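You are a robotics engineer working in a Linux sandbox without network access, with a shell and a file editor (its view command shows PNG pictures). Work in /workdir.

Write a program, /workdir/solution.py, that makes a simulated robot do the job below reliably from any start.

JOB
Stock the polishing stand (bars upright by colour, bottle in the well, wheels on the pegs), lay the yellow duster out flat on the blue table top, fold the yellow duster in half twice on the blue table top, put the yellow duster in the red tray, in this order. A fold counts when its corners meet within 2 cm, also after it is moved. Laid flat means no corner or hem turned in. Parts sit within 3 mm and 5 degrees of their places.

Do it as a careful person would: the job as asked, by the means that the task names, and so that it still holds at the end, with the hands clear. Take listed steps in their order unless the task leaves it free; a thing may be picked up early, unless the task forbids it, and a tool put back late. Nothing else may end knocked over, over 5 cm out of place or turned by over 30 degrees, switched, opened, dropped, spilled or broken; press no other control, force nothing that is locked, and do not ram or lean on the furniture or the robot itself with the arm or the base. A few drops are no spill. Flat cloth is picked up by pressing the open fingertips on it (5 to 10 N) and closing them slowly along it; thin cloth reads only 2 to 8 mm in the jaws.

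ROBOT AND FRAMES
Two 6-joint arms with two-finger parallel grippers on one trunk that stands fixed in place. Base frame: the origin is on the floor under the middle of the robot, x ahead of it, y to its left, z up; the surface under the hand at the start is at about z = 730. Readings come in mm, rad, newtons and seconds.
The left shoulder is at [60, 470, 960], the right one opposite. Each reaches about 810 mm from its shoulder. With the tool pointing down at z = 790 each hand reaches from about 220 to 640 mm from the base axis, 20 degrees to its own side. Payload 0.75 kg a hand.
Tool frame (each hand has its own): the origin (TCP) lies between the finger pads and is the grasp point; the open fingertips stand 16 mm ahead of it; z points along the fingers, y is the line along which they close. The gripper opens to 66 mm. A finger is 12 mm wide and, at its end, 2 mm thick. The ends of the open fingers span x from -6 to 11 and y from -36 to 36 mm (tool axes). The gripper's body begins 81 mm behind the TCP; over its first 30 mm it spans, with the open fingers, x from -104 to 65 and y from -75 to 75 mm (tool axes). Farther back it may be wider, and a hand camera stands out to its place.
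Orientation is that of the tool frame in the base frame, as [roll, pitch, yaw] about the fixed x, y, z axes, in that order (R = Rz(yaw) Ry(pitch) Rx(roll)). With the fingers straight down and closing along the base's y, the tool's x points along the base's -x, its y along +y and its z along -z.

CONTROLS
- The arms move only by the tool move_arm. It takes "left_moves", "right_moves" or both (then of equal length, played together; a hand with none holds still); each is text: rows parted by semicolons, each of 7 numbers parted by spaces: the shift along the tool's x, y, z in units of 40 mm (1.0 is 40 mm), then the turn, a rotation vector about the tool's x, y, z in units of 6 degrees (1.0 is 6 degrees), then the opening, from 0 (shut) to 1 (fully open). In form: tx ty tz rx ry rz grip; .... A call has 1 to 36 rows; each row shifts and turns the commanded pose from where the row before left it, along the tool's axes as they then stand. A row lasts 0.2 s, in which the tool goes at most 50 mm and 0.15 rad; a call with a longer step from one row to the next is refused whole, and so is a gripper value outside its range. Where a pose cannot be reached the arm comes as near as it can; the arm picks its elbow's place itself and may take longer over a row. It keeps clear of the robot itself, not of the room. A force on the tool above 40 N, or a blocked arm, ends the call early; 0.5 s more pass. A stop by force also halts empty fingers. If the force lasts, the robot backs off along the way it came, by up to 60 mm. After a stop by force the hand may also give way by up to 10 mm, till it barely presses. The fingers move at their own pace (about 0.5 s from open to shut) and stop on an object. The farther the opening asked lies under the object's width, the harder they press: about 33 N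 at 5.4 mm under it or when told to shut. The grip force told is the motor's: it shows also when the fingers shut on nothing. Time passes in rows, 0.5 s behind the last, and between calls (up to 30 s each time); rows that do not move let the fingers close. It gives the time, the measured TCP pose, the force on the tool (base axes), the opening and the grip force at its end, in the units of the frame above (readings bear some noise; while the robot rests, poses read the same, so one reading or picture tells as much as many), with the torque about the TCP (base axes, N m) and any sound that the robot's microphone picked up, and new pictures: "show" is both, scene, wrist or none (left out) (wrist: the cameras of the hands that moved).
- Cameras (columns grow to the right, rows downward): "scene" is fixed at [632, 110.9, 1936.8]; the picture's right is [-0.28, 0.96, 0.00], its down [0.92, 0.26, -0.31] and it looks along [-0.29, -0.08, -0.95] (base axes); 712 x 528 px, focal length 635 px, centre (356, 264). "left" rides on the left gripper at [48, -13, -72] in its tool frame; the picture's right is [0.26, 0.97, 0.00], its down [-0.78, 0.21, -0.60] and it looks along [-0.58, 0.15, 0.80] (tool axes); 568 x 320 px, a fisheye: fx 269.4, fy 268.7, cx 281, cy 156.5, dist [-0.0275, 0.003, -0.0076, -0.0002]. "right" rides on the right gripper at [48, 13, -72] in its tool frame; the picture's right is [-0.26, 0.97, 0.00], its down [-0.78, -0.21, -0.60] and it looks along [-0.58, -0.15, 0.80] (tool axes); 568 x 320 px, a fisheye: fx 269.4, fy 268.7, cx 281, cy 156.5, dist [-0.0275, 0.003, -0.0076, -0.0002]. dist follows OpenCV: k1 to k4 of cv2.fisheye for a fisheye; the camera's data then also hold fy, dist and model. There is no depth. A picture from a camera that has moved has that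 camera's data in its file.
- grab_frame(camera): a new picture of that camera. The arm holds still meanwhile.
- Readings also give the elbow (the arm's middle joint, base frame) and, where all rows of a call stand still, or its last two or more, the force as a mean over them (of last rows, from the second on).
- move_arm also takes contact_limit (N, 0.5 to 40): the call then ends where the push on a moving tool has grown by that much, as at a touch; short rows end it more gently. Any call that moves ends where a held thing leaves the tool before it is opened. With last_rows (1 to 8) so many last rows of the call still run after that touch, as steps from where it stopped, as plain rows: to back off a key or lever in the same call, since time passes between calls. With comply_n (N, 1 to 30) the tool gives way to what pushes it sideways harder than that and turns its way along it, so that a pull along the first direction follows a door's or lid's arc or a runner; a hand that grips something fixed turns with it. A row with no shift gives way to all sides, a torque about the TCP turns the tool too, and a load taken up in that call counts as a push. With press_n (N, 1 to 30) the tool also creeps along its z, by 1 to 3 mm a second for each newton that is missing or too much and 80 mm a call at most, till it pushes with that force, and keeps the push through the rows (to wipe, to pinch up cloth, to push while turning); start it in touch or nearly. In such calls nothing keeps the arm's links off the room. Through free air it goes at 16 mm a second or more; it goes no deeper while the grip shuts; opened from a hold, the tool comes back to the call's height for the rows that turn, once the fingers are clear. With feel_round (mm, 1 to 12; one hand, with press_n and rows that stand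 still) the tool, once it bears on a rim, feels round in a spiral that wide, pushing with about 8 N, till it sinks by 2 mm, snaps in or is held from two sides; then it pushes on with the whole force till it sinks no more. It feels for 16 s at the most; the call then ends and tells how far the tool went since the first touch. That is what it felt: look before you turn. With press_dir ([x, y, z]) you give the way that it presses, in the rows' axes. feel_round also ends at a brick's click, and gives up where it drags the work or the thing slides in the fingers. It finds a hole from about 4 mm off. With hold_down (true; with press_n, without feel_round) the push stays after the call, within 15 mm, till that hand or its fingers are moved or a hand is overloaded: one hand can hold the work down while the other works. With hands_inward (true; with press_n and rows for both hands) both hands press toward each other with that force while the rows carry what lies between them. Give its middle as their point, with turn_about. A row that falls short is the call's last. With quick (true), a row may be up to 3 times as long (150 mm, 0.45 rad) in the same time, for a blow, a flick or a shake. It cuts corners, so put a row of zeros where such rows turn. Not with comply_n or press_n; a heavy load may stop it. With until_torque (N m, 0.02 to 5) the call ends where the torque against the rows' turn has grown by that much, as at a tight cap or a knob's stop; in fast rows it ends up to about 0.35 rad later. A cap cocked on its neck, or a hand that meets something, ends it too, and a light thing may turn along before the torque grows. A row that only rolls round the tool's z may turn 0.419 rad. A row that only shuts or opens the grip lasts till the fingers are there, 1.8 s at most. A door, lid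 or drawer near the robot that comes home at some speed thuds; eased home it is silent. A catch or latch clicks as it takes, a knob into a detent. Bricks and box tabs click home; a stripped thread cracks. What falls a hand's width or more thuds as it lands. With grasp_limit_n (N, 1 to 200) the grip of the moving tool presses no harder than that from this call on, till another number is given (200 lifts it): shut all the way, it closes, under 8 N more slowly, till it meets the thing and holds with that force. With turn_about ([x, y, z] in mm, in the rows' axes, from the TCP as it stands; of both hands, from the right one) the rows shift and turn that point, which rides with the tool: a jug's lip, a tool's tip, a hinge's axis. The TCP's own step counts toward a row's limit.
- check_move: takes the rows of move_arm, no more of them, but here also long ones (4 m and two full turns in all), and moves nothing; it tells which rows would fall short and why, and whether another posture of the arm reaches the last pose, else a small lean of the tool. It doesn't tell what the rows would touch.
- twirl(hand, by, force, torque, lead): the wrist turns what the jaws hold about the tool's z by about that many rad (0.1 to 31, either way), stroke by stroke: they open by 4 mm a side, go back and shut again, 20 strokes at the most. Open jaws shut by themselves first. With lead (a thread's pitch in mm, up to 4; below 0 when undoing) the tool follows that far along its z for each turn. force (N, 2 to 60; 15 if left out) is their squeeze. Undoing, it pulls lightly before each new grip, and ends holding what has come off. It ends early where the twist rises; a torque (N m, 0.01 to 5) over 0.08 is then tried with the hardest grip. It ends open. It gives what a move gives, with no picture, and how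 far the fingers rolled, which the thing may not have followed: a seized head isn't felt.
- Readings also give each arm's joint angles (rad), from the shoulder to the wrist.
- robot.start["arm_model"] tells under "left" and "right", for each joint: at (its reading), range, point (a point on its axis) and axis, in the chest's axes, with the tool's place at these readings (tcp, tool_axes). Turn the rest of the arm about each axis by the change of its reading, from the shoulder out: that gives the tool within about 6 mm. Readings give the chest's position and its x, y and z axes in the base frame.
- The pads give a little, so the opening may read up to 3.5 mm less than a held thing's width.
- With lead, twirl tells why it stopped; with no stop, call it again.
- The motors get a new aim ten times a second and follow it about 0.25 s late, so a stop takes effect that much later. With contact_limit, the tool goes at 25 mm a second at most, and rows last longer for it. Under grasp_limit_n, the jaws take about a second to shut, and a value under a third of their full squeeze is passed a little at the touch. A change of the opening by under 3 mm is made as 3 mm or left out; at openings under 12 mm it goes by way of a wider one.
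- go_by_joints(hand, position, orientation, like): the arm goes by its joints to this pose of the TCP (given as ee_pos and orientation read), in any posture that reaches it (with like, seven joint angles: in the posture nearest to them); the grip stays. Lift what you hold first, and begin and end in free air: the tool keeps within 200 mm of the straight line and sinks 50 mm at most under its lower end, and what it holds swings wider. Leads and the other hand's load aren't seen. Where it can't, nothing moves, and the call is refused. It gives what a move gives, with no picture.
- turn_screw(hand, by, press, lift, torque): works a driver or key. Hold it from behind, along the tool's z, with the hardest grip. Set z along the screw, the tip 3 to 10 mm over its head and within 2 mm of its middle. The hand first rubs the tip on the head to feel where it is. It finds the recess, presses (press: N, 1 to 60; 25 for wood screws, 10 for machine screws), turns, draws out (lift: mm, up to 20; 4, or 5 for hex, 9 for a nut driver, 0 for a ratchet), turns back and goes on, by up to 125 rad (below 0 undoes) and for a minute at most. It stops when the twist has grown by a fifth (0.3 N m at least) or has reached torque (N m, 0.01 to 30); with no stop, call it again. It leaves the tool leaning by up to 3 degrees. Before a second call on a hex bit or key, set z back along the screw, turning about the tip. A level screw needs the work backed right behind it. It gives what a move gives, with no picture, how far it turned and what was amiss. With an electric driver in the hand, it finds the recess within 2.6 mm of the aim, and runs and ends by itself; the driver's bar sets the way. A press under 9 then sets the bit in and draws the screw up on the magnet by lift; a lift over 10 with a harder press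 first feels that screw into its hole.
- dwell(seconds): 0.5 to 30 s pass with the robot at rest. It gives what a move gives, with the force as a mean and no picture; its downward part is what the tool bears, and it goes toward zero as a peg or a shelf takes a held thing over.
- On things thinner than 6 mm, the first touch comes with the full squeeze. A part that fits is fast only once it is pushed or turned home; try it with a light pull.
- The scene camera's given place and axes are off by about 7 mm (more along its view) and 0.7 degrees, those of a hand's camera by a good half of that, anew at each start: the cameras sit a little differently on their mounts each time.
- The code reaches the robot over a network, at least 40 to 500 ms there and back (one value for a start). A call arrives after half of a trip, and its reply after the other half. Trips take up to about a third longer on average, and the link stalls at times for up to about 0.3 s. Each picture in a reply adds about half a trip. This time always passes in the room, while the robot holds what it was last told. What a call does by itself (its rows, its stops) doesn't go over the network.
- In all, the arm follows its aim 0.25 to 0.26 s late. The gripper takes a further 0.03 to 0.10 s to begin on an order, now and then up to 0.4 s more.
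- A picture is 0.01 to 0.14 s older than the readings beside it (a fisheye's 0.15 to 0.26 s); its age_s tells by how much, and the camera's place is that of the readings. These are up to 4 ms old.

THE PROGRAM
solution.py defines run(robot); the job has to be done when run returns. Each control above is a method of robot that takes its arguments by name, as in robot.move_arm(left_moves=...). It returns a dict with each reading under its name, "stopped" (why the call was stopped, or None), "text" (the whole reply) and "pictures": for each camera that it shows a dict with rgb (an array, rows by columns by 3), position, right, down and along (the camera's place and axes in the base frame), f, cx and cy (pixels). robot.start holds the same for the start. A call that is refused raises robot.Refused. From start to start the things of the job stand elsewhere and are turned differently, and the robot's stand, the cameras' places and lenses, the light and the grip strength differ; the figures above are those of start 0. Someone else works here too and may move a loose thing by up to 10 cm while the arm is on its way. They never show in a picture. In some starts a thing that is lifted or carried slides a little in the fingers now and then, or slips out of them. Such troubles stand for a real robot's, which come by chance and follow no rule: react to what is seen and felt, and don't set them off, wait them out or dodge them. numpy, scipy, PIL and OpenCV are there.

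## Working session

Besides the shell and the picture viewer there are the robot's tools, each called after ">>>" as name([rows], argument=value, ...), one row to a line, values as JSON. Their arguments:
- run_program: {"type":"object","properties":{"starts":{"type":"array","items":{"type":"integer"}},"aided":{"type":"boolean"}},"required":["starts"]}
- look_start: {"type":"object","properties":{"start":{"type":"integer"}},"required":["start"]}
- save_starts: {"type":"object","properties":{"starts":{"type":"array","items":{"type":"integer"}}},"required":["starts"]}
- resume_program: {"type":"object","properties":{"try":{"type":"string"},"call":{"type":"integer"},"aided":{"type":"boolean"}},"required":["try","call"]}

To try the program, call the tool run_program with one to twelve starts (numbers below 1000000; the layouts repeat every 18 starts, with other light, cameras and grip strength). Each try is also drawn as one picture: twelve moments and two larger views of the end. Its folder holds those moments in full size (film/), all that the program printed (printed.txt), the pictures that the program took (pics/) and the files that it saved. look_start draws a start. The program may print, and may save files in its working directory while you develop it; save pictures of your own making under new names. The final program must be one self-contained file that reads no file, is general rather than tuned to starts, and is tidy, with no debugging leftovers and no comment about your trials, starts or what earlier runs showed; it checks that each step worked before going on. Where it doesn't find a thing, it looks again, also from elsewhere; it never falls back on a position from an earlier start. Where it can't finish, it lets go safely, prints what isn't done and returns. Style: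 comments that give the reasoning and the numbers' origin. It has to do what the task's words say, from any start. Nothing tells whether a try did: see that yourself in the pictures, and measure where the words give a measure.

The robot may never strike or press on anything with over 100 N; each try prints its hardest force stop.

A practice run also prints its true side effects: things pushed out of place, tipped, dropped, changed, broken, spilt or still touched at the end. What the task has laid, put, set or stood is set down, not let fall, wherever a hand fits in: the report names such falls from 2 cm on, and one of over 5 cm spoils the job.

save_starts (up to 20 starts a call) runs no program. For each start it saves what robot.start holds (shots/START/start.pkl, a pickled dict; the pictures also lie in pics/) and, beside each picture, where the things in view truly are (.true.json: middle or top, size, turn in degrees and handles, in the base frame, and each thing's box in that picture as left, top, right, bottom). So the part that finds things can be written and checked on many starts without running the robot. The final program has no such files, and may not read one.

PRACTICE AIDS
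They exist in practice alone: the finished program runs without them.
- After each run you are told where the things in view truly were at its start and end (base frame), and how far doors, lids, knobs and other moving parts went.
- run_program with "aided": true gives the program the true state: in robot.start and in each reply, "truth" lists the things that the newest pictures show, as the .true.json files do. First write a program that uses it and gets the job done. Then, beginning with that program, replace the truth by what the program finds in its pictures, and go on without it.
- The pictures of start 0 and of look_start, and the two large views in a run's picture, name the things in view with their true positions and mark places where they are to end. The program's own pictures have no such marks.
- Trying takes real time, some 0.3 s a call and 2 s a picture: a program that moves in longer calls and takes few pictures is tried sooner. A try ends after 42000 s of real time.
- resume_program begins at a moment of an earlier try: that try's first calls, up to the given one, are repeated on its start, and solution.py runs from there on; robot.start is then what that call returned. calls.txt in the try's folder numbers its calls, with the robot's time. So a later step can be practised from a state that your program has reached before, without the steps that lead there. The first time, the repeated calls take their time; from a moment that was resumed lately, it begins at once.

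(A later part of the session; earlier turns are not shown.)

```bash
cd /workdir && python3 - <<'E'
import re
p='src/70_duster.py'; s=open(p).read()
s=s.replace('''        if not done or lays.endswith("L") and share < 0.74 or len(lays)''','''        if not done or done.endswith("L") and share < 0.74 or len(lays)''')
s=s.replace('''        laid_thrice = lays.endswith("LL") and share > 0.8''','''        stubborn = lays.endswith("LL") and share > 0.8''').replace('laid_thrice','stubborn')
s=s.replace('''        hems = [hem for hem in cloth.hems() if hem.chance > 0.2]
        if lays and share < 0.8:
''','''        hems = [hem for hem in cloth.hems() if hem.chance > 0.2 and (lays or not hem.whole or hem.doubt < 3)]
        if lays and share < (0.93 if lays.endswith("W") else 0.8):
''')
s=s.replace('''        middle = cloth.quad().mean(0)
        for corner in corners:
            out, short = unit(corner - middle), norm(cloth.nearest(corner) - corner)
            out = unit(np.sign(out @ rot_z(angle_of(cloth.frame()[1]))[:2, :2]) @ rot_z(angle_of(cloth.frame()[1]))[:2, :2].T)
''','''        middle = cloth.quad().mean(0)
        for corner in corners:
            out, short = unit(corner - middle), norm(cloth.nearest(corner) - corner)
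''')
open(p,'w').write(s)
E
./b.sh main_f1 && cd dev && cat dry.py | head -60 && GO=1 V=1 python3 t31.py 039_start17:all 2>&1 | head -60
```

```text
"""dry run helpers: restore a checkpoint with a fake robot that follows paths exactly"""
from off import *
import types
def restore(path):
    w=Folder.__new__(Folder); w.left=Arm.__new__(Arm); w.right=Arm.__new__(Arm); w.arms=(w.left,w.right); w.sightings=[]
    class U(pickle.Unpickler):
        def persistent_load(s,i): return Pose(i[1],i[2]) if i[0]=='Pose' else getattr(w,i[1]) if i[0]=='Arm' else Part(i[1],Pose(i[2],i[3])) if i[0]=='Part' else None
    d=U(open(path,'rb')).load(); w.__dict__.update(d['w'])
    for k,v in d['arms'].items(): getattr(w,k).__dict__.update(v)
    w.truth=d['truth']; w.log=[]
    def play(paths,openings=None,pressing=False,**o):
        for arm,path in paths.items():
            qs=np.array([arm.q]+[arm.solve(p) for p in path]); jump=np.abs(np.diff(qs,axis=0)).max()
            if jump>0.5: print('   JUMP',arm.name,jump.round(2))
            arm.read_q=arm.solve(path[-1])-arm.offset
            if openings and arm in openings: arm.width=arm.opening=max(2.5,np.atleast_1d(openings[arm])[-1])
        w.log.append(paths)
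    def still(openings,rows=1,**o):
        for arm,v in openings.items(): arm.width=arm.opening=max(2.5,np.atleast_1d(v)[-1])
    w.play=play; w.hold_still=still; w.press=lambda arm,f,way: play({arm:[arm.pose.raised(-9)]})
    return w
def note(*a):
    if a[0] not in ('pressed','pinched') or (a[0]=='pressed' and VERB): print('  ',*[('%.2f'%x if isinstance(x,float) else x) for x in a])
VERB=False
lib.note=note
import traceback; lib.traceback=traceback
== start17 220  -> T 0.0s 0.29 112/144/d1.1/c0.8 88/39/d1.1/c0.8 158/-36/d3.2/c0.1 150/33/d3.2/c0.1
   pressed left [530.3 156.5 730. ] heading -132.72 lean 0.00
== start17 232 T -> T 0.3s 0.41 110/86/d4.2/c0.5
   pressed left [392.9 178.6 730. ] heading 29.30 lean 0.00
== start17 244 TT -> R 0.4s 0.39 110/6/d1.2/c0.7 87/111/d1.2/c0.7
   SLIDE -6.92 [499.4 223.8] [415.9 199.9]
   pressed left [499.4 223.8 730. ] heading -29.53 lean 0.00
== start17 252 TTR -> W 0.3s 0.41 116/7/d1.1/c0.5 89/110/d1.1/c0.5 122/-62/d4.4/c0.0
   HEM [333.4  61.4] [319.2 177.3] 0.53 1.14
   pressed left [332.5 165.1 730. ] heading 97.00 lean 24.00
   pressed right [344.4  76.9 730. ] heading 97.00 lean 30.00
   run 265.00 84.06
== start17 271 TTRW -> F 1.4s 0.58 280W/82/d1.8/c0.6 173/171/d1.2/c0.6 157/-60/d4.0/c0.6 131/-13/d1.8/c0.6
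   HEM [261.7  91. ] [540.   54.1] 0.61 1.77
   pressed right [277.7 102.9 730. ] heading 92.45 lean 12.00
   pressed left [526.6  69.9 730. ] heading -17.55 lean 12.00
   run 0.00 246.08 436.83 136.92
== start17 279 TTRWR -> L 0.1s 0.59 278W/22/d1.5/c0.4 139/113/d1.3/c0.4 122/-70/d1.5/c0.3 102/-135/d3.0/c0.1
   HEM [257.7 308.7] [363.   51.2] 0.45 1.54
   pressed left [275. 300. 730.] heading -67.76 lean 18.00
   pressed right [369.4  69.9 730. ] heading 102.24 lean 18.00
   run 265.00 243.68
== start17 298 TTRWRL -> L 0.1s 0.96 281W/-86/d3.7/c0.9 217/178/d0.6/c0.9 278W/0/d3.7/c0.5 259/93/d0.6/c0.5
   HEM [264.5 373.5] [260.5  95.2] 0.51 3.74
   pressed right [274.6 110.1 730. ] heading 89.16 lean 12.00
   pressed left [280.4 359.3 730. ] heading -90.84 lean 0.00
   run 265.00 244.31
   CARRY TIGHT right 4.90 0.05
== start17 306 TTRWRLI -> L 0.1s 0.96 284W/-86/d3.3/c0.9 229/177/d0.6/c0.9 279W/0/d3.3/c0.5 261/94/d0.6/c0.5
   HEM [263.6 373.3] [261.1  93.7] 0.53 3.34
   pressed right [275.6 107.6 730. ] heading 89.50 lean 12.00
   pressed left [279.3 360.3 730. ] heading -90.50 lean 0.00
   run 265.00 247.72
   CARRY TIGHT right 5.05 0.05
== start17 314 TTRWRLII -> L 0.1s 0.97 284W/-86/d3.3/c0.9 238/178/d0.6/c0.9 279W/0/d3.3/c0.5 263/93/d0.7/c0.5
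   HEM [263.4 373.3] [261.1  93.4] 0.53 3.31
   pressed right [275.6 107.6 730. ] heading 89.53 lean 12.00
   pressed left [279.2 360.3 730. ] heading -90.47 lean 0.00
   run 265.00 247.69
   CARRY TIGHT right 5.04 0.05
== start17 333 TTRWRLIIL -> O 0.1s 0.93 293W/174/d1.0/c0.8 252/87/d1.0/c0.8 284W/-88/d2.4/c0.6 283W/1/d2.4/c0.5
   HEM [259.  364.8] [268.1  82. ] 0.52 2.39
   pressed left [273.3 350.3 730. ] heading -88.16 lean 0.00
   pressed right [279.3  96.5 730. ] heading 91.84 lean 12.00
   run 0.00 248.86 460.08 126.91
== start17 352 T -> L 0.1s 0.98 295W/177/d1.3/c0.8 282W/85/d1.5/c0.8 284W/-2/d1.5/c0.8 279W/-91/d1.5/c0.8
   HEM [265.7 366.8] [252.3  82.5] 0.80 1.54
   pressed right [266.6  96.7 730. ] heading 87.31 lean 6.00
   pressed left [279.9 350.3 730. ] heading -92.69 lean 0.00
   run 265.00 248.97
   CARRY TIGHT right 5.06 0.06
== start17 372 T -> L 0.1s 0.46 293W/-7/d1.5/c0.6 301W/177/d3.7/c0.4 144/84/d0.7/c0.5 126/-98/d1.5/c0.6
   HEM [314.4 371.4] [278.2  80.5] 0.60 1.46
   pressed right [294.7  93.2 730. ] heading 82.89 lean 12.00
   pressed left [326.6 353.8 730. ] heading -97.11 lean 0.00
   run 265.00 257.56
   CARRY TIGHT right 5.47 0.05
== start17 391 T -> L 0.1s 0.44 286W/-9/d1.8/c0.7 278W/174/d1.6/c0.7 132/-103/d1.8/c0.7 132/-96/d0.6/c0.7
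   HEM [324.  361.6] [278.9  79.1] 0.71 1.77
   pressed right [295.4  91.7 730. ] heading 80.92 lean 12.00
```

>>> run_program(starts=[0,1,2,7,8,10,12,17], aided=true)

```text
start 0: the program ran to its end; ended at 751 s after 315 calls; force stops 0; side effects: none; picture: runs/045_start0/film.png
truly, at the start (base frame, mm): compound bar middle [380.0, -221.0, 766.0], turned -118.0 degrees; compound bar middle [386.0, -277.0, 766.0], turned 44.0 degrees; compound bar middle [316.0, 28.0, 766.0], turned 109.0 degrees; felt wheel middle [332.0, -69.0, 739.0], turned 58.0 degrees; felt wheel middle [305.0, -216.0, 739.0], turned 76.0 degrees; felt wheel middle [303.0, -331.0, 739.0], turned 110.0 degrees; polish bottle middle [433.0, -381.0, 770.0], turned -48.0 degrees; yellow duster middle [505.0, 97.0, 750.0], its own corners [[527.0, 59.0, 731.0], [508.0, -37.0, 733.0], [458.0, 104.0, 799.0], [561.0, 197.0, 731.0]], 30% lying open; blue table top top [493.0, 80.0, 730.0], turned 90.0 degrees; red tray top [450.0, 375.0, 734.0], turned 90.0 degrees; red tray middle [450.0, 375.0, 742.0], turned -90.0 degrees
truly, at the end (base frame, mm): compound bar middle [562.0, -142.0, 774.0], turned -91.0 degrees; compound bar middle [563.0, -201.0, 774.0], turned 90.0 degrees; compound bar middle [563.0, -263.0, 774.0], turned 90.0 degrees; felt wheel middle [500.0, -146.0, 747.0], turned 20.0 degrees; felt wheel middle [500.0, -314.0, 747.0], turned 47.0 degrees; felt wheel middle [500.0, -230.0, 747.0], turned 88.0 degrees; polish bottle middle [561.0, -330.0, 778.0], turned -1.0 degrees; yellow duster middle [426.0, 307.0, 745.0], its own corners [[394.0, 159.0, 737.0], [533.0, 360.0, 739.0], [501.0, 318.0, 735.0], [381.0, 269.0, 731.0]], 37% lying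 open; blue table top top [493.0, 80.0, 730.0], turned 90.0 degrees; red tray top [450.0, 375.0, 734.0], turned 90.0 degrees; brown spares box left lid wing middle [332.0, -685.0, 731.0], turned to 0.0 degrees (shut 90.0, open 0.0); white tray middle [192.0, 682.0, 740.0], turned 0.0 degrees; brown spares box lid middle [428.0, -688.0, 731.0], turned to 0.0 degrees (shut 90.0, open 0.0); brown spares box lid flap middle [428.0, -587.0, 731.0], turned to 0.0 degrees (shut 90.0, open 0.0); brown spares box left back ear middle [322.0, -795.0, 731.0], turned to 0.0 degrees (shut 90.0, open 0.0); brown spares box back wall middle [428.0, -795.0, 731.0], turned to -0.0 degrees (shut 90.0, open 0.0)
truly, parts that move: brown spares box left lid wing turns from 90 (shut) to 0 (open) degrees: 0 at the start, 0 to 0 on the way, 0 at the end; brown spares box lid flap turns from 90 (shut) to 0 (open) degrees: 0 at the start, 0 to 0 on the way, 0 at the end; brown spares box lid turns from 90 (shut) to 0 (open) degrees: 0 at the start, 0 to 0 on the way, 0 at the end; brown spares box left back ear turns from 90 (shut) to 0 (open) degrees: 0 at the start, 0 to 0 on the way, 0 at the end; brown spares box back wall turns from 90 (shut) to 0 (open) degrees: -0 at the start, -0 to -0 on the way, -0 at the end; brown spares box right lid wing turns from 90 (shut) to 0 (open) degrees: 0 at the start, 0 to 0 on the way, 0 at the end; brown spares box right back ear turns from 90 (shut) to 0 (open) degrees: 0 at the start, 0 to 0 on the way, 0 at the end

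start 1: the program ran to its end; ended at 1018 s after 394 calls; force stops 0; side effects: none; picture: runs/045_start1/film.png
truly, at the start (base frame, mm): compound bar middle [346.0, -251.0, 766.0], turned -25.0 degrees; compound bar middle [393.0, -380.0, 766.0], turned -12.0 degrees; compound bar middle [450.0, -95.0, 766.0], turned 85.0 degrees; felt wheel middle [331.0, -138.0, 739.0], turned 109.0 degrees; felt wheel middle [270.0, -233.0, 739.0], turned -90.0 degrees; felt wheel middle [272.0, -318.0, 739.0], turned 6.0 degrees; polish bottle middle [460.0, -449.0, 770.0], turned 62.0 degrees; yellow duster middle [494.0, 43.0, 746.0], its own corners [[521.0, 18.0, 731.0], [486.0, -81.0, 769.0], [434.0, 42.0, 763.0], [547.0, 149.0, 731.0]], 29% lying open; blue table top top [442.0, 30.0, 730.0], turned 90.0 degrees; red tray top [400.0, 325.0, 734.0], turned 90.0 degrees; red tray middle [400.0, 325.0, 742.0], turned -90.0 degrees
truly, at the end (base frame, mm): compound bar middle [512.0, -191.0, 774.0], turned -90.0 degrees; compound bar middle [512.0, -252.0, 774.0], turned 90.0 degrees; compound bar middle [512.0, -312.0, 774.0], turned 90.0 degrees; felt wheel middle [450.0, -364.0, 747.0], turned 66.0 degrees; felt wheel middle [450.0, -279.0, 747.0], turned -80.0 degrees; felt wheel middle [450.0, -196.0, 747.0], turned 21.0 degrees; polish bottle middle [510.0, -379.0, 778.0], turned 97.0 degrees; yellow duster middle [367.0, 24.0, 733.0], its own corners [[313.0, -116.0, 737.0], [467.0, -107.0, 751.0], [509.0, 160.0, 731.0], [298.0, 163.0, 733.0]], 80% lying open; blue table top top [442.0, 30.0, 730.0], turned 90.0 degrees; red tray top [400.0, 325.0, 734.0], turned 90.0 degrees; brown spares box left lid wing middle [282.0, -735.0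, 731.0], turned to 0.0 degrees (shut 90.0, open 0.0); brown spares box lid flap middle [378.0, -636.0, 731.0], turned to 0.0 degrees (shut 90.0, open 0.0); white tray middle [142.0, 632.0, 740.0], turned 0.0 degrees; brown spares box lid middle [378.0, -738.0, 731.0], turned to 0.0 degrees (shut 90.0, open 0.0); clothes brush middle [152.0, 820.0, 778.0], turned 14.0 degrees; brown spares box left back ear middle [272.0, -845.0, 731.0], turned to 0.0 degrees (shut 90.0, open 0.0)
truly, parts that move: brown spares box left lid wing turns from 90 (shut) to 0 (open) degrees: 0 at the start, 0 to 0 on the way, 0 at the end; brown spares box lid flap turns from 90 (shut) to 0 (open) degrees: 0 at the start, 0 to 0 on the way, 0 at the end; brown spares box lid turns from 90 (shut) to 0 (open) degrees: 0 at the start, 0 to 0 on the way, 0 at the end; brown spares box right lid wing turns from 90 (shut) to 0 (open) degrees: 0 at the start, 0 to 0 on the way, 0 at the end; brown spares box back wall turns from 90 (shut) to 0 (open) degrees: -0 at the start, -0 to -0 on the way, -0 at the end; brown spares box right back ear turns from 90 (shut) to 0 (open) degrees: 0 at the start, 0 to 0 on the way, 0 at the end; brown spares box left back ear turns from 90 (shut) to 0 (open) degrees: 0 at the start, 0 to 0 on the way, 0 at the end; brown spares box right side turns from 90 (shut) to 0 (open) degrees: 0 at the start, 0 to 0 on the way, 0 at the end

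start 2: the program ran to its end; ended at 887 s after 358 calls; force stops 0; side effects: none; picture: runs/045_start2/film.png
truly, at the start (base frame, mm): compound bar middle [365.0, -97.0, 766.0], turned -58.0 degrees; compound bar middle [350.0, -277.0, 766.0], turned -146.0 degrees; compound bar middle [358.0, 100.0, 766.0], turned -93.0 degrees; felt wheel middle [356.0, 11.0, 739.0], turned 157.0 degrees; felt wheel middle [262.0, -129.0, 739.0], turned -120.0 degrees; felt wheel middle [262.0, -318.0, 739.0], turned -33.0 degrees; polish bottle middle [355.0, -344.0, 770.0], turned -60.0 degrees; yellow duster middle [482.0, 165.0, 745.0], its own corners [[507.0, 137.0, 731.0], [481.0, 27.0, 754.0], [413.0, 162.0, 759.0], [507.0, 285.0, 731.0]], 32% lying open; blue table top top [442.0, 130.0, 730.0], turned 90.0 degrees; red tray top [400.0, 425.0, 734.0], turned 90.0 degrees; red tray middle [400.0, 425.0, 742.0], turned -90.0 degrees
truly, at the end (base frame, mm): compound bar middle [512.0, -92.0, 774.0], turned -91.0 degrees; compound bar middle [512.0, -152.0, 774.0], turned -89.0 degrees; compound bar middle [512.0, -212.0, 774.0], turned -91.0 degrees; felt wheel middle [450.0, -180.0, 747.0], turned 108.0 degrees; felt wheel middle [450.0, -96.0, 747.0], turned 37.0 degrees; felt wheel middle [450.0, -264.0, 747.0], turned 118.0 degrees; polish bottle middle [510.0, -279.0, 778.0], turned -23.0 degrees; yellow duster middle [410.0, 98.0, 735.0], its own corners [[564.0, 185.0, 735.0], [386.0, 52.0, 731.0], [261.0, -22.0, 732.0], [542.0, -10.0, 731.0]], 64% lying open; blue table top top [442.0, 130.0, 730.0], turned 90.0 degrees; red tray top [400.0, 425.0, 734.0], turned 90.0 degrees; brown spares box left lid wing middle [282.0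, -635.0, 731.0], turned to 0.0 degrees (shut 90.0, open 0.0); brown spares box lid middle [378.0, -638.0, 731.0], turned to 0.0 degrees (shut 90.0, open 0.0); brown spares box left back ear middle [272.0, -745.0, 731.0], turned to 0.0 degrees (shut 90.0, open 0.0); white tray middle [142.0, 732.0, 740.0], turned 0.0 degrees; brown spares box lid flap middle [378.0, -537.0, 731.0], turned to 0.0 degrees (shut 90.0, open 0.0); brown spares box back wall middle [378.0, -745.0, 731.0], turned to -0.0 degrees (shut 90.0, open 0.0)
truly, parts that move: brown spares box left lid wing turns from 90 (shut) to 0 (open) degrees: 0 at the start, 0 to 0 on the way, 0 at the end; brown spares box lid turns from 90 (shut) to 0 (open) degrees: 0 at the start, 0 to 0 on the way, 0 at the end; brown spares box left back ear turns from 90 (shut) to 0 (open) degrees: 0 at the start, 0 to 0 on the way, 0 at the end; brown spares box lid flap turns from 90 (shut) to 0 (open) degrees: 0 at the start, 0 to 0 on the way, 0 at the end; brown spares box back wall turns from 90 (shut) to 0 (open) degrees: -0 at the start, -0 to -0 on the way, -0 at the end; brown spares box right lid wing turns from 90 (shut) to 0 (open) degrees: 0 at the start, 0 to 0 on the way, 0 at the end; brown spares box front wall turns from 90 (shut) to 0 (open) degrees: -0 at the start, -0 to -0 on the way, -0 at the end; brown spares box left side turns from 90 (shut) to 0 (open) degrees: 0 at the start, 0 to 0 on the way, 0 at the end

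start 7: the program ran to its end; ended at 1050 s after 410 calls; force stops 0; side effects: none; picture: runs/045_start7/film.png
truly, at the start (base frame, mm): compound bar middle [200.0, -67.0, 766.0], turned -53.0 degrees; compound bar middle [324.0, -287.0, 766.0], turned -116.0 degrees; compound bar middle [327.0, -80.0, 766.0], turned -99.0 degrees; felt wheel middle [246.0, 30.0, 739.0], turned -53.0 degrees; felt wheel middle [318.0, -196.0, 739.0], turned 88.0 degrees; felt wheel middle [236.0, -333.0, 739.0], turned 119.0 degrees; polish bottle middle [335.0, -372.0, 770.0], turned 44.0 degrees; yellow duster middle [428.0, 96.0, 746.0], its own corners [[445.0, 62.0, 731.0], [417.0, -46.0, 733.0], [407.0, 166.0, 766.0], [493.0, 189.0, 731.0]], 31% lying open; blue table top top [393.0, 80.0, 730.0], turned 90.0 degrees; red tray top [350.0, 375.0, 734.0], turned 90.0 degrees; brown spares box lid flap middle [328.0, -587.0, 731.0], turned to 0.0 degrees (shut 90.0, open 0.0); brown spares box right lid wing middle [424.0, -685.0, 731.0], turned to 0.0 degrees (shut 90.0, open 0.0); red tray middle [350.0, 375.0, 742.0], turned -90.0 degrees; brown spares box lid middle [328.0, -688.0, 731.0], turned to 0.0 degrees (shut 90.0, open 0.0); brown spares box left lid wing middle [232.0, -685.0, 731.0], turned to 0.0 degrees (shut 90.0, open 0.0); brown spares box right back ear middle [434.0, -795.0, 731.0], turned to 0.0 degrees (shut 90.0, open 0.0)
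truly, at the end (base frame, mm): compound bar middle [463.0, -142.0, 774.0], turned -90.0 degrees; compound bar middle [462.0, -202.0, 774.0], turned -90.0 degrees; compound bar middle [461.0, -261.0, 774.0], turned -90.0 degrees; felt wheel middle [400.0, -146.0, 747.0], turned 149.0 degrees; felt wheel middle [400.0, -230.0, 747.0], turned 57.0 degrees; felt wheel middle [399.0, -314.0, 747.0], turned -96.0 degrees; polish bottle middle [460.0, -331.0, 778.0], turned 71.0 degrees; yellow duster middle [426.0, 88.0, 741.0], its own corners [[499.0, 254.0, 731.0], [447.0, 24.0, 755.0], [309.0, -58.0, 747.0], [391.0, 85.0, 735.0]], 38% lying open; blue table top top [393.0, 80.0, 730.0], turned 90.0 degrees; red tray top [350.0, 375.0, 734.0], turned 90.0 degrees; brown spares box left lid wing middle [232.0, -685.0, 731.0], turned to 0.0 degrees (shut 90.0, open 0.0); brown spares box lid flap middle [328.0, -587.0, 731.0], turned to 0.0 degrees (shut 90.0, open 0.0); brown spares box lid middle [328.0, -688.0, 731.0], turned to 0.0 degrees (shut 90.0, open 0.0); brown spares box right lid wing middle [424.0, -685.0, 731.0], turned to 0.0 degrees (shut 90.0, open 0.0); brown spares box left back ear middle [222.0, -795.0, 731.0], turned to 0.0 degrees (shut 90.0, open 0.0); brown spares box back wall middle [328.0, -795.0, 731.0], turned to -0.0 degrees (shut 90.0, open 0.0)
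truly, parts that move: brown spares box lid flap turns from 90 (shut) to 0 (open) degrees: 0 at the start, 0 to 0 on the way, 0 at the end; brown spares box right lid wing turns from 90 (shut) to 0 (open) degrees: 0 at the start, 0 to 0 on the way, 0 at the end; brown spares box lid turns from 90 (shut) to 0 (open) degrees: 0 at the start, 0 to 0 on the way, 0 at the end; brown spares box left lid wing turns from 90 (shut) to 0 (open) degrees: 0 at the start, 0 to 0 on the way, 0 at the end; brown spares box right back ear turns from 90 (shut) to 0 (open) degrees: 0 at the start, 0 to 0 on the way, 0 at the end; brown spares box left back ear turns from 90 (shut) to 0 (open) degrees: 0 at the start, 0 to 0 on the way, 0 at the end; brown spares box back wall turns from 90 (shut) to 0 (open) degrees: -0 at the start, -0 to -0 on the way, -0 at the end

start 8: the program ran to its end; ended at 903 s after 406 calls; force stops 0; side effects: none; picture: runs/045_start8/film.png
truly, at the start (base frame, mm): compound bar middle [299.0, -40.0, 766.0], turned -81.0 degrees; compound bar middle [442.0, -165.0, 766.0], turned 36.0 degrees; compound bar middle [427.0, -28.0, 766.0], turned -56.0 degrees; felt wheel middle [317.0, 35.0, 739.0], turned 20.0 degrees; felt wheel middle [316.0, -105.0, 739.0], turned 102.0 degrees; felt wheel middle [308.0, -229.0, 739.0], turned 75.0 degrees; polish bottle middle [445.0, -232.0, 770.0], turned 38.0 degrees; yellow duster middle [459.0, 188.0, 746.0], its own corners [[466.0, 164.0, 731.0], [401.0, 98.0, 770.0], [427.0, 219.0, 760.0], [536.0, 281.0, 731.0]], 31% lying open; blue table top top [492.0, 180.0, 730.0], turned 90.0 degrees; red tray top [450.0, 475.0, 734.0], turned 90.0 degrees; red tray middle [450.0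, 475.0, 742.0], turned -90.0 degrees
truly, at the end (base frame, mm): compound bar middle [562.0, -42.0, 774.0], turned 89.0 degrees; compound bar middle [563.0, -101.0, 774.0], turned 90.0 degrees; compound bar middle [562.0, -162.0, 774.0], turned -90.0 degrees; felt wheel middle [500.0, -130.0, 747.0], turned -24.0 degrees; felt wheel middle [500.0, -214.0, 747.0], turned 61.0 degrees; felt wheel middle [500.0, -46.0, 747.0], turned 41.0 degrees; polish bottle middle [560.0, -229.0, 778.0], turned 45.0 degrees; yellow duster middle [410.0, 158.0, 733.0], its own corners [[271.0, 304.0, 735.0], [303.0, 99.0, 731.0], [554.0, 8.0, 740.0], [552.0, 292.0, 731.0]], 91% lying open; blue table top top [492.0, 180.0, 730.0], turned 90.0 degrees; red tray top [450.0, 475.0, 734.0], turned 90.0 degrees; brown spares box left back ear middle [322.0, -695.0, 731.0], turned to 0.0 degrees (shut 90.0, open 0.0); brown spares box left lid wing middle [332.0, -585.0, 731.0], turned to 0.0 degrees (shut 90.0, open 0.0); white tray middle [192.0, 782.0, 740.0], turned 0.0 degrees; brown spares box lid middle [428.0, -588.0, 731.0], turned to 0.0 degrees (shut 90.0, open 0.0); brown spares box back wall middle [428.0, -695.0, 731.0], turned to -0.0 degrees (shut 90.0, open 0.0); brown spares box left side middle [322.0, -807.0, 731.0], turned to 0.0 degrees (shut 90.0, open 0.0)
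truly, parts that move: brown spares box left back ear turns from 90 (shut) to 0 (open) degrees: 0 at the start, 0 to 0 on the way, 0 at the end; brown spares box left lid wing turns from 90 (shut) to 0 (open) degrees: 0 at the start, 0 to 0 on the way, 0 at the end; brown spares box lid turns from 90 (shut) to 0 (open) degrees: 0 at the start, 0 to 0 on the way, 0 at the end; brown spares box back wall turns from 90 (shut) to 0 (open) degrees: -0 at the start, -0 to -0 on the way, -0 at the end; brown spares box left side turns from 90 (shut) to 0 (open) degrees: 0 at the start, 0 to 0 on the way, 0 at the end; brown spares box lid flap turns from 90 (shut) to 0 (open) degrees: 0 at the start, 0 to 0 on the way, 0 at the end; brown spares box right lid wing turns from 90 (shut) to 0 (open) degrees: 0 at the start, 0 to 0 on the way, 0 at the end; brown spares box left front ear turns from 90 (shut) to 0 (open) degrees: -0 at the start, -0 to -0 on the way, -0 at the end

start 10: the program ran to its end; ended at 946 s after 378 calls; force stops 0; side effects: none; picture: runs/045_start10/film.png
truly, at the start (base frame, mm): compound bar middle [349.0, -169.0, 766.0], turned 67.0 degrees; compound bar middle [390.0, -274.0, 766.0], turned -53.0 degrees; compound bar middle [391.0, -39.0, 766.0], turned -106.0 degrees; felt wheel middle [259.0, -108.0, 739.0], turned 2.0 degrees; felt wheel middle [256.0, -188.0, 739.0], turned 94.0 degrees; felt wheel middle [317.0, -275.0, 739.0], turned 72.0 degrees; polish bottle middle [299.0, -360.0, 770.0], turned -42.0 degrees; yellow duster middle [465.0, 96.0, 748.0], its own corners [[476.0, 79.0, 731.0], [472.0, -24.0, 731.0], [410.0, 77.0, 790.0], [485.0, 240.0, 731.0]], 27% lying open; blue table top top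 [442.0, 80.0, 730.0], turned 90.0 degrees; red tray top [400.0, 375.0, 734.0], turned 90.0 degrees
truly, at the end (base frame, mm): compound bar middle [513.0, -141.0, 774.0], turned 90.0 degrees; compound bar middle [512.0, -202.0, 774.0], turned 90.0 degrees; compound bar middle [512.0, -262.0, 774.0], turned -89.0 degrees; felt wheel middle [450.0, -314.0, 747.0], turned 16.0 degrees; felt wheel middle [451.0, -230.0, 747.0], turned 105.0 degrees; felt wheel middle [450.0, -146.0, 747.0], turned 49.0 degrees; polish bottle middle [510.0, -330.0, 778.0], turned -15.0 degrees; yellow duster middle [406.0, 79.0, 733.0], its own corners [[282.0, -78.0, 742.0], [562.0, -48.0, 736.0], [528.0, 240.0, 736.0], [337.0, 140.0, 731.0]], 90% lying open; blue table top top [442.0, 80.0, 730.0], turned 90.0 degrees; red tray top [400.0, 375.0, 734.0], turned 90.0 degrees; brown spares box left lid wing middle [282.0, -685.0, 731.0], turned to 0.0 degrees (shut 90.0, open 0.0); brown spares box lid flap middle [378.0, -586.0, 731.0], turned to 0.0 degrees (shut 90.0, open 0.0); brown spares box lid middle [378.0, -688.0, 731.0], turned to 0.0 degrees (shut 90.0, open 0.0); white tray middle [142.0, 682.0, 740.0], turned 0.0 degrees; brown spares box left back ear middle [272.0, -795.0, 731.0], turned to 0.0 degrees (shut 90.0, open 0.0); brown spares box back wall middle [378.0, -795.0, 731.0], turned to -0.0 degrees (shut 90.0, open 0.0)
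truly, parts that move: brown spares box left lid wing turns from 90 (shut) to 0 (open) degrees: 0 at the start, 0 to 0 on the way, 0 at the end; brown spares box lid flap turns from 90 (shut) to 0 (open) degrees: 0 at the start, 0 to 0 on the way, 0 at the end; brown spares box lid turns from 90 (shut) to 0 (open) degrees: 0 at the start, 0 to 0 on the way, 0 at the end; brown spares box left back ear turns from 90 (shut) to 0 (open) degrees: 0 at the start, 0 to 0 on the way, 0 at the end; brown spares box back wall turns from 90 (shut) to 0 (open) degrees: -0 at the start, -0 to -0 on the way, -0 at the end; brown spares box right lid wing turns from 90 (shut) to 0 (open) degrees: 0 at the start, 0 to 0 on the way, 0 at the end

start 12: the program ran to its end; ended at 862 s after 365 calls; force stops 0; side effects: none; picture: runs/045_start12/film.png
truly, at the start (base frame, mm): compound bar middle [317.0, -146.0, 766.0], turned -97.0 degrees; compound bar middle [318.0, -277.0, 766.0], turned -119.0 degrees; compound bar middle [337.0, -82.0, 766.0], turned 106.0 degrees; felt wheel middle [254.0, -140.0, 739.0], turned -4.0 degrees; felt wheel middle [236.0, -265.0, 739.0], turned 100.0 degrees; felt wheel middle [296.0, -342.0, 739.0], turned 86.0 degrees; polish bottle middle [274.0, -411.0, 770.0], turned 124.0 degrees; yellow duster middle [437.0, 41.0, 744.0], its own corners [[463.0, 10.0, 731.0], [443.0, -96.0, 733.0], [366.0, 31.0, 746.0], [494.0, 161.0, 731.0]], 28% lying open; blue table top top [393.0, 30.0, 730.0], turned 90.0 degrees; red tray top [350.0, 325.0, 734.0], turned 90.0 degrees; red tray middle [350.0, 325.0, 742.0], turned -90.0 degrees
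truly, at the end (base frame, mm): compound bar middle [461.0, -191.0, 774.0], turned -90.0 degrees; compound bar middle [461.0, -253.0, 774.0], turned -90.0 degrees; compound bar middle [463.0, -311.0, 774.0], turned 90.0 degrees; felt wheel middle [400.0, -196.0, 747.0], turned -6.0 degrees; felt wheel middle [399.0, -364.0, 747.0], turned -101.0 degrees; felt wheel middle [400.0, -279.0, 747.0], turned 70.0 degrees; polish bottle middle [460.0, -380.0, 778.0], turned 169.0 degrees; yellow duster middle [467.0, 127.0, 742.0], its own corners [[616.0, 166.0, 732.0], [418.0, 41.0, 731.0], [347.0, 47.0, 744.0], [475.0, 176.0, 731.0]], 29% lying open; blue table top top [393.0, 30.0, 730.0], turned 90.0 degrees; red tray top [350.0, 325.0, 734.0], turned 90.0 degrees; brown spares box lid flap middle [328.0, -637.0, 731.0], turned to 0.0 degrees (shut 90.0, open 0.0); brown spares box left lid wing middle [232.0, -735.0, 731.0], turned to 0.0 degrees (shut 90.0, open 0.0); brown spares box lid middle [328.0, -738.0, 731.0], turned to 0.0 degrees (shut 90.0, open 0.0); brown spares box right lid wing middle [424.0, -735.0, 731.0], turned to 0.0 degrees (shut 90.0, open 0.0); brown spares box left back ear middle [222.0, -845.0, 731.0], turned to 0.0 degrees (shut 90.0, open 0.0); brown spares box back wall middle [328.0, -845.0, 731.0], turned to -0.0 degrees (shut 90.0, open 0.0)
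truly, parts that move: brown spares box lid flap turns from 90 (shut) to 0 (open) degrees: 0 at the start, 0 to 0 on the way, 0 at the end; brown spares box left lid wing turns from 90 (shut) to 0 (open) degrees: 0 at the start, 0 to 0 on the way, 0 at the end; brown spares box lid turns from 90 (shut) to 0 (open) degrees: 0 at the start, 0 to 0 on the way, 0 at the end; brown spares box right lid wing turns from 90 (shut) to 0 (open) degrees: 0 at the start, 0 to 0 on the way, 0 at the end; brown spares box back wall turns from 90 (shut) to 0 (open) degrees: -0 at the start, -0 to -0 on the way, -0 at the end; brown spares box left back ear turns from 90 (shut) to 0 (open) degrees: 0 at the start, 0 to 0 on the way, 0 at the end; brown spares box right side turns from 90 (shut) to 0 (open) degrees: 0 at the start, 0 to 0 on the way, 0 at the end; brown spares box right back ear turns from 90 (shut) to 0 (open) degrees: 0 at the start, 0 to 0 on the way, 0 at the end

start 17: the program ran to its end; ended at 558 s after 148 calls; force stops 0; side effects: none; picture: runs/045_start17/film.png
truly, at the start (base frame, mm): compound bar middle [407.0, -51.0, 766.0], turned -80.0 degrees; compound bar middle [421.0, -119.0, 766.0], turned -76.0 degrees; compound bar middle [377.0, 6.0, 766.0], turned -104.0 degrees; felt wheel middle [392.0, 130.0, 739.0], turned 67.0 degrees; felt wheel middle [311.0, -42.0, 739.0], turned -116.0 degrees; felt wheel middle [343.0, -187.0, 739.0], turned 129.0 degrees; polish bottle middle [435.0, -209.0, 770.0], turned -18.0 degrees; yellow duster middle [508.0, 230.0, 747.0], its own corners [[535.0, 212.0, 731.0], [530.0, 92.0, 731.0], [436.0, 221.0, 767.0], [556.0, 346.0, 731.0]], 30% lying open; blue table top top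 [493.0, 230.0, 730.0], turned 90.0 degrees; red tray top [450.0, 525.0, 734.0], turned 90.0 degrees; red tray middle [450.0, 525.0, 742.0], turned -90.0 degrees
truly, at the end (base frame, mm): compound bar middle [562.0, 8.0, 774.0], turned -91.0 degrees; compound bar middle [562.0, -51.0, 774.0], turned -89.0 degrees; compound bar middle [562.0, -112.0, 774.0], turned -90.0 degrees; felt wheel middle [392.0, 130.0, 739.0], turned 67.0 degrees; felt wheel middle [311.0, -42.0, 739.0], turned -116.0 degrees; felt wheel middle [343.0, -187.0, 739.0], turned 129.0 degrees; polish bottle middle [435.0, -209.0, 770.0], turned -18.0 degrees; yellow duster middle [508.0, 230.0, 747.0], its own corners [[535.0, 212.0, 731.0], [530.0, 92.0, 731.0], [436.0, 221.0, 767.0], [556.0, 346.0, 731.0]], 30% lying open; blue table top top [493.0, 230.0, 730.0], turned 90.0 degrees; red tray top [450.0, 525.0, 734.0], turned 90.0 degrees; white tray middle [192.0, 832.0, 740.0], turned 0.0 degrees; red tray middle [450.0, 525.0, 742.0], turned -90.0 degrees; brown spares box lid flap middle [428.0, -437.0, 731.0], turned to 0.0 degrees (shut 90.0, open 0.0); brown spares box right lid wing middle [524.0, -535.0, 731.0], turned to 0.0 degrees (shut 90.0, open 0.0); clothes brush middle [202.0, 1020.0, 778.0], turned 14.0 degrees
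truly, parts that move: brown spares box left back ear turns from 90 (shut) to 0 (open) degrees: 0 at the start, 0 to 0 on the way, 0 at the end; brown spares box left lid wing turns from 90 (shut) to 0 (open) degrees: 0 at the start, 0 to 0 on the way, 0 at the end; brown spares box left side turns from 90 (shut) to 0 (open) degrees: 0 at the start, 0 to 0 on the way, 0 at the end; brown spares box back wall turns from 90 (shut) to 0 (open) degrees: -0 at the start, -0 to -0 on the way, -0 at the end; brown spares box lid turns from 90 (shut) to 0 (open) degrees: 0 at the start, 0 to 0 on the way, 0 at the end; brown spares box lid flap turns from 90 (shut) to 0 (open) degrees: 0 at the start, 0 to 0 on the way, 0 at the end; brown spares box right lid wing turns from 90 (shut) to 0 (open) degrees: 0 at the start, 0 to 0 on the way, 0 at the end; brown spares box front wall turns from 90 (shut) to 0 (open) degrees: -0 at the start, -0 to -0 on the way, -0 at the end
```

```bash
cd /workdir && python3 dev/pin.py 045 | cut -c1-190; tail -n 14 runs/045_start17/out.txt | cut -c1-200
```

```text
== 045_start0
180 o0.30 T | l (504,23) z5.7 c0@42 h-47 l18 w3.8 
192 o0.24 T | l (427,112) z5.3 c2@60 h83 l0 w7.7 
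204 o0.35 W | l (433,150) z2.8 c0@22 h102 l6 w8.3 | r (461,18) z5.9 c1@66 h102 l24 w3.5 run265 ap126 
223 o0.75 L | r (279,158) z7.2 c0@21 h91 l30 w1.9 | l (537,162) z1.2 c3@20 h1 l0 w0.0 LOST lay_back,take_hem,pinch_both
240 o0.76 L | r (259,159) z7.7 c0@20 h104 l30 w2.1 | l (516,175) z2.5 c3@21 h4 l0 w1.8 run235 ap250 
260 o0.97 | l (392,186) z2.3 c2@145 h-86 l0 w3.5 | r (404,-51) z3.3 c1@141 h93 l0 w3.0 | l (371,88) z2.4 c3@168 h0 l0 w1.9 | l (444,192) z2.6 c2@94 h-32 l0 w7.8 
== 045_start1
179 o0.29 T | l (505,-23) z10.3 c0@44 h168 l36 w6.3 
191 o0.27 R | l (501,55) z6.8 c1@57 h-37 l18 
199 o0.27 T | l (382,-59) z6.6 c2@46 h85 l12 w7.3 
211 o0.31 W | r (433,-10) z3.7 c1@5 h46 l24 w3.6 | l (539,81) z4.6 c0@20 h-63 l24 w2.3 run265 ap133 
230 o0.30 T | l (333,-63) z4.1 c1@50 h-135 l12 w4.3 
242 o0.41 W | r (385,84) z3.9 c2@26 h28 l24 w4.0 | l (528,169) z2.0 c1@77 h8 l6 w3.6 run265 ap156 
261 o0.39 W | l (287,-100) z2.4 c2@14 h-95 l12 w2.3 | r (490,-80) z2.3 c3@24 h4 l0 w3.3 run200 ap200 
281 o0.75 L | l (290,-64) z2.8 c3@19 h5 l0 w2.3 | r (548,-36) z4.7 c0@53 h15 l24 w9.9 run265 ap255 
300 o0.77 L | l (285,165) z2.9 c3@17 h-89 l0 w2.6 | r (289,-96) z2.2 c0@44 h90 l0 w2.6 run265 ap253 
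319 o0.77 L | r (287,-94) z2.2 c0@38 h89 l0 w2.6 | l (289,161) z2.8 c3@15 h-90 l0 w5.9 run265 ap245 
338 o0.77 L | r (276,-90) z2.3 c0@43 h87 l0 w7.3 | l (289,161) z2.9 c3@15 h-92 l0 w3.0 run265 ap245 
357 o0.78 L | r (283,-92) z2.5 c0@39 h89 l0 w2.3 | l (282,164) z3.1 c3@16 h-90 l0 w3.3 run265 ap248 
376 o0.77 L | l (284,163) z2.9 c3@16 h-88 l0 w5.9 | r (294,-91) z2.3 c0@39 h91 l0 w4.0 run265 ap250 
== 045_start10
197 o0.27 T | l (506,166) z3.0 c3@76 h16 l0 w7.8 
209 o0.36 W | r (348,115) z2.6 c1@81 h28 l30 w3.9 | l (533,179) z5.2 c3@46 h-161 l0 w9.2 run265 ap190 
228 o0.37 T | l (387,16) z2.3 c0@61 h-102 l0 w0.0 LOST trail,pinch,check_hold
237 o0.37 T | l (341,-34) z1.5 c1@53 h154 l0 w8.5 
250 o0.40 T | l (522,145) z3.7 c1@43 h-70 l0 w2.5 
262 o0.28 W | r (439,86) z4.5 c2@40 h40 l30 w6.2 | l (551,184) z5.9 c1@104 h-59 l24 w3.7 run265 ap140 
281 o0.32 T | l (320,102) z3.2 c1@35 h43 l0 w11.7 
293 o0.24 T | l (472,56) z5.1 c0@38 h-136 l0 w2.3 
305 o0.28 T | l (420,103) z2.6 c0@64 h96 l0 w4.4 
317 o0.32 T | l (464,19) z4.7 c3@28 h-159 l18 w8.1 
329 o0.40 W | r (366,59) z2.7 c1@95 h34 l24 w3.2 | l (526,169) z2.8 c0@31 h-145 l0 w7.6 run265 ap185 
348 o0.44 T | l (372,138) z1.8 c3@11 h-56 l0 w2.5 
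360 o0.53 W | r (319,60) z-0.2 c0@24 h39 l6 w1.6 | l (458,188) z2.4 c2@35 h39 l0 w3.9 run265 ap181 
== 045_start12
177 o0.28 T | l (448,-32) z10.0 c0@44 h-57 l18 w8.0 
189 o0.26 W | r (367,37) z3.9 c3@24 h69 l30 w4.4 | l (398,110) z8.7 c2@19 h69 l24 w5.5 run240 ap71 
208 o0.35 W | l (277,-95) z8.1 c3@1 h-87 l6 w6.9 | r (495,-74) z1.7 c0@20 h2 l6 w3.6 run240 ap216 LOST lay_back,fling,carry_both
229 o0.39 W | r (326,4) z1.8 c1@19 h69 l6 w2.7 | l (382,169) z4.0 c2@56 h69 l6 w4.2 run240 ap165 
248 o0.87 L | l (288,-102) z6.6 c1@20 h-99 l12 w3.8 | r (541,-96) z2.8 c0@27 h170 l12 w2.9 run195 ap249 
268 o0.96 I | l (299,160) z3.4 c1@29 h57 l6 
276 o0.97 L | r (268,-67) z1.2 c0@19 h85 l0 w2.9 | l (286,178) z2.9 c1@18 h-94 l0 w4.0 run240 ap238 
295 o0.97 O | l (268,156) z3.0 c1@21 h-89 l0 w2.3 | r (271,-89) z1.4 c0@21 h90 l0 w2.7 run0 ap236 
314 o0.58 T | l (409,-65) z8.5 c0@61 h-90 l24 w3.8 
326 o0.29 T | l (512,158) z4.3 c3@54 h-93 l0 w5.5 
338 o0.40 R | l (456,82) z8.0 c3@35 h-31 l18 
346 o0.41 R | l (465,-21) z8.7 c3@32 h-34 l18 
354 o0.41 T | l (522,43) z8.0 c3@67 h5 l24 w3.6 
== 045_start17

== 045_start2
181 o0.32 T | l (500,96) z5.0 c0@41 h-137 l0 w2.8 
193 o0.38 T | l (570,199) z3.6 c1@66 h15 l30 w6.2 
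205 o0.33 T | l (541,198) z4.1 c1@21 h-46 l24 w5.3 
217 o0.33 R | l (480,189) z2.4 c2@42 h-75 l0 
225 o0.34 T | l (416,33) z3.4 c0@41 h-114 l0 w3.4 LOST trail,lay_trail,carry
235 o0.35 T | l (384,168) z3.5 c1@39 h-56 l0 w9.0 
247 o0.21 T | l (557,214) z5.1 c1@41 h3 l18 w4.0 
259 o0.35 W | r (409,130) z7.1 c2@28 h70 l36 w2.5 | l (431,229) z2.4 c1@56 h80 l12 w6.2 run265 ap91 
278 o0.50 W | l (305,173) z3.7 c0@94 h90 l12 w4.0 | r (322,76) z7.0 c0@9 h100 l30 w2.8 run265 ap87 
297 o0.50 T | l (457,79) z2.9 c1@43 h-65 l0 w2.2 
309 o0.35 W | r (341,111) z5.6 c3@8 h26 l24 w7.4 | l (457,156) z3.3 c2@51 h26 l12 w2.2 run265 ap114 
328 o0.50 T | l (442,47) z1.2 c0@67 h-77 l0 w1.9 
340 o0.55 W | r (311,27) z6.2 c2@22 h79 l30 w2.2 | l (326,126) z3.3 c1@107 h79 l12 w3.4 run265 ap90 
== 045_start7
197 o0.31 T | l (426,16) z5.6 c0@49 h-137 l0 w2.9 
209 o0.47 W | l (339,108) z2.5 c2@46 h-59 l6 w3.2 | r (440,-46) z2.6 c3@18 h-59 l0 w1.0 run234 ap176 LOST lay_back,fling,carry_both
230 o0.51 W | l (301,65) z5.1 c1@97 h83 l30 w2.5 | r (330,-22) z5.1 c0@27 h103 l24 w3.2 run234 ap82 
249 o0.65 L | l (281,-58) z3.6 c0@27 h-2 l6 w5.7 | r (531,-63) z3.4 c3@19 h177 l12 w2.7 run234 ap245 
268 o0.95 L | l (265,210) z2.3 c0@23 h-84 l6 w2.0 | r (288,-38) z2.7 c3@30 h95 l0 w1.8 run234 ap242 
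287 o0.96 O | r (264,-37) z2.8 c3@26 h88 l0 w3.1 | l (270,211) z1.7 c0@23 h-91 l0 w2.3 run0 ap241 
306 o0.55 T | l (412,174) z1.9 c0@73 h-79 l0 w3.4 
318 o0.43 W | l (352,37) z5.8 c3@12 h-24 l36 w5.7 | r (472,-6) z4.6 c3@115 h65 l12 w4.0 run234 ap120 
337 o0.61 L | l (278,-43) z2.6 c3@92 h-12 l0 w6.1 | r (523,-84) z3.2 c0@73 h168 l6 w4.0 run234 ap241 
356 o0.61 T | l (372,188) z2.4 c3@17 h-65 l0 w1.7 
368 o0.50 T | l (458,172) z1.1 c3@70 h-45 l0 w2.5 
380 o0.51 W | r (332,130) z5.9 c2@44 h41 l24 w3.0 | l (491,225) z0.8 c3@35 h-148 l0 w3.0 run234 ap176 
399 o0.71 T | l (469,102) z1.3 c0@69 h-102 l0 w2.0 
== 045_start8
228 o0.31 T | l (500,269) z2.1 c3@37 h-61 l0 w4.3 
240 o0.45 W | l (369,193) z1.5 c0@25 h-57 l18 w2.8 | r (463,64) z5.1 c1@22 h42 l30 w4.3 run265 ap149 
259 o0.80 T | l (425,191) z-0.5 c0@68 h12 l0 w1.9 
271 o0.63 W | l (295,73) z2.8 c2@19 h-94 l30 w2.2 | r (459,59) z4.5 c3@69 h65 l24 w2.2 run265 ap146 
290 o0.39 T | l (582,116) z1.5 c0@66 h-78 l24 w7.8 
302 o0.40 T | l (395,104) z1.5 c2@71 h169 l0 w0.0 LOST trail,pinch,check_hold
311 o0.40 T | l (550,224) z0.3 c0@30 h-52 l0 w1.6 LOST trail,lay_trail,carry
321 o0.39 T | l (422,115) z1.2 c3@78 h84 l0 w4.7 
333 o0.30 T | l (437,112) z1.0 c0@60 h71 l0 w7.8 
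345 o0.33 T | l (561,264) z0.1 c0@64 h-72 l0 w4.7 
357 o0.32 T | l (458,88) z0.0 c3@88 h53 l0 w4.7 
369 o0.42 W | r (408,58) z5.3 c0@24 h78 l36 w2.2 | l (416,116) z3.4 c1@33 h78 l36 w1.6 run265 ap48 
388 o0.44 W | l (287,60) z1.2 c0@24 h-1 l12 w3.7 | r (491,47) z5.4 c1@58 h68 l30 w3.1 run265 ap193 
[132 275s 268w] entry [ 0.8  0.9 -2. ]
[134 279s 272w] down [1.1 0.5 3.3]
[138 284s 277w] tracked blue 0.79 0.88 [-0.2  0.7  0. ]
[148 284s 816w] Traceback (most recent call last):
  File "solution.py", line 2376, in run
    w.calibrate(); w.stock(); note('STOCKED'); checkpoint(w)
                   ~~~~~~~^^
  File "solution.py", line 1466, in stock
    self.fill(seat)
    ~~~~~~~~~^^^^^^
  File "solution.py", line 1460, in fill
    raise Failed("a %s is not in the stand" % KINDS[seat.colour])
<run_path>.Failed: a bottle is not in the stand
```

```bash
cd /workdir && python3 dev/sv.py 9 2.2 045_start0:tag=SPREAD 045_start1:tag=SPREAD 045_start12:tag=SPREAD 045_start7:tag=SPREAD && python3 -c "
from PIL import Image; print(Image.open('/workdir/v/a.png').size)"; grep -n "" runs/045_start17/out.txt | tail -n 30 | head -n 16 | cut -c1-200
```

```text
(1890, 980)
46:[97 222s 214w] pick: seen green 0.97 [0.3 0.3 0. ] -1.24
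47:[99 224s 217w] tracked green 0.69 0.90 [-0.1 -0.4  0. ]
48:[99 224s 217w] pick: seen green 0.69 [-0.1 -0.4  0. ] -0.86
49:[102 230s 221w] pick: shut 33.50 34.00 [ 0.7  0.4 -0. ]
50:[105 234s 227w] held 0.95 (array([-1.4,  0. ,  1.9]), array([ 0.6,  0.3, -1. ]))
51:[105 234s 227w] stand shift 219 223 [ 0.5  0.3 -0.4] [-0.  -0.1 -0.1]
52:[110 241s 234w] entry [-0.6 -0.5  3.5]
53:[111 243s 237w] down [ 1.2  0.  -2.5]
54:[115 248s 241w] tracked green 0.42 0.89 [0.3 0.3 0. ]
55:[116 248s 242w] PLAN blue [378.    3.8 766. ] right lean 24.00 width 22.00 direct True
56:[118 254s 247w] pick: seen blue 0.78 [1.8 0.3 0. ] 0.58
57:[120 257s 250w] tracked blue 0.65 0.92 [0.9 0.7 0. ]
58:[120 257s 250w] pick: seen blue 0.65 [0.9 0.7 0. ] 0.35
59:[123 262s 253w] pick: shut 21.40 22.00 [ 1.   0.2 -0.6]
60:[126 267s 259w] held 0.75 (array([ 0.8,  1.3, -2.3]), array([ 0.5, -3.7,  1.1]))
61:[126 267s 259w] stand shift 77 93 [ 0.3 -0.2  0.5] [-0.  -0.1  0.1]
```

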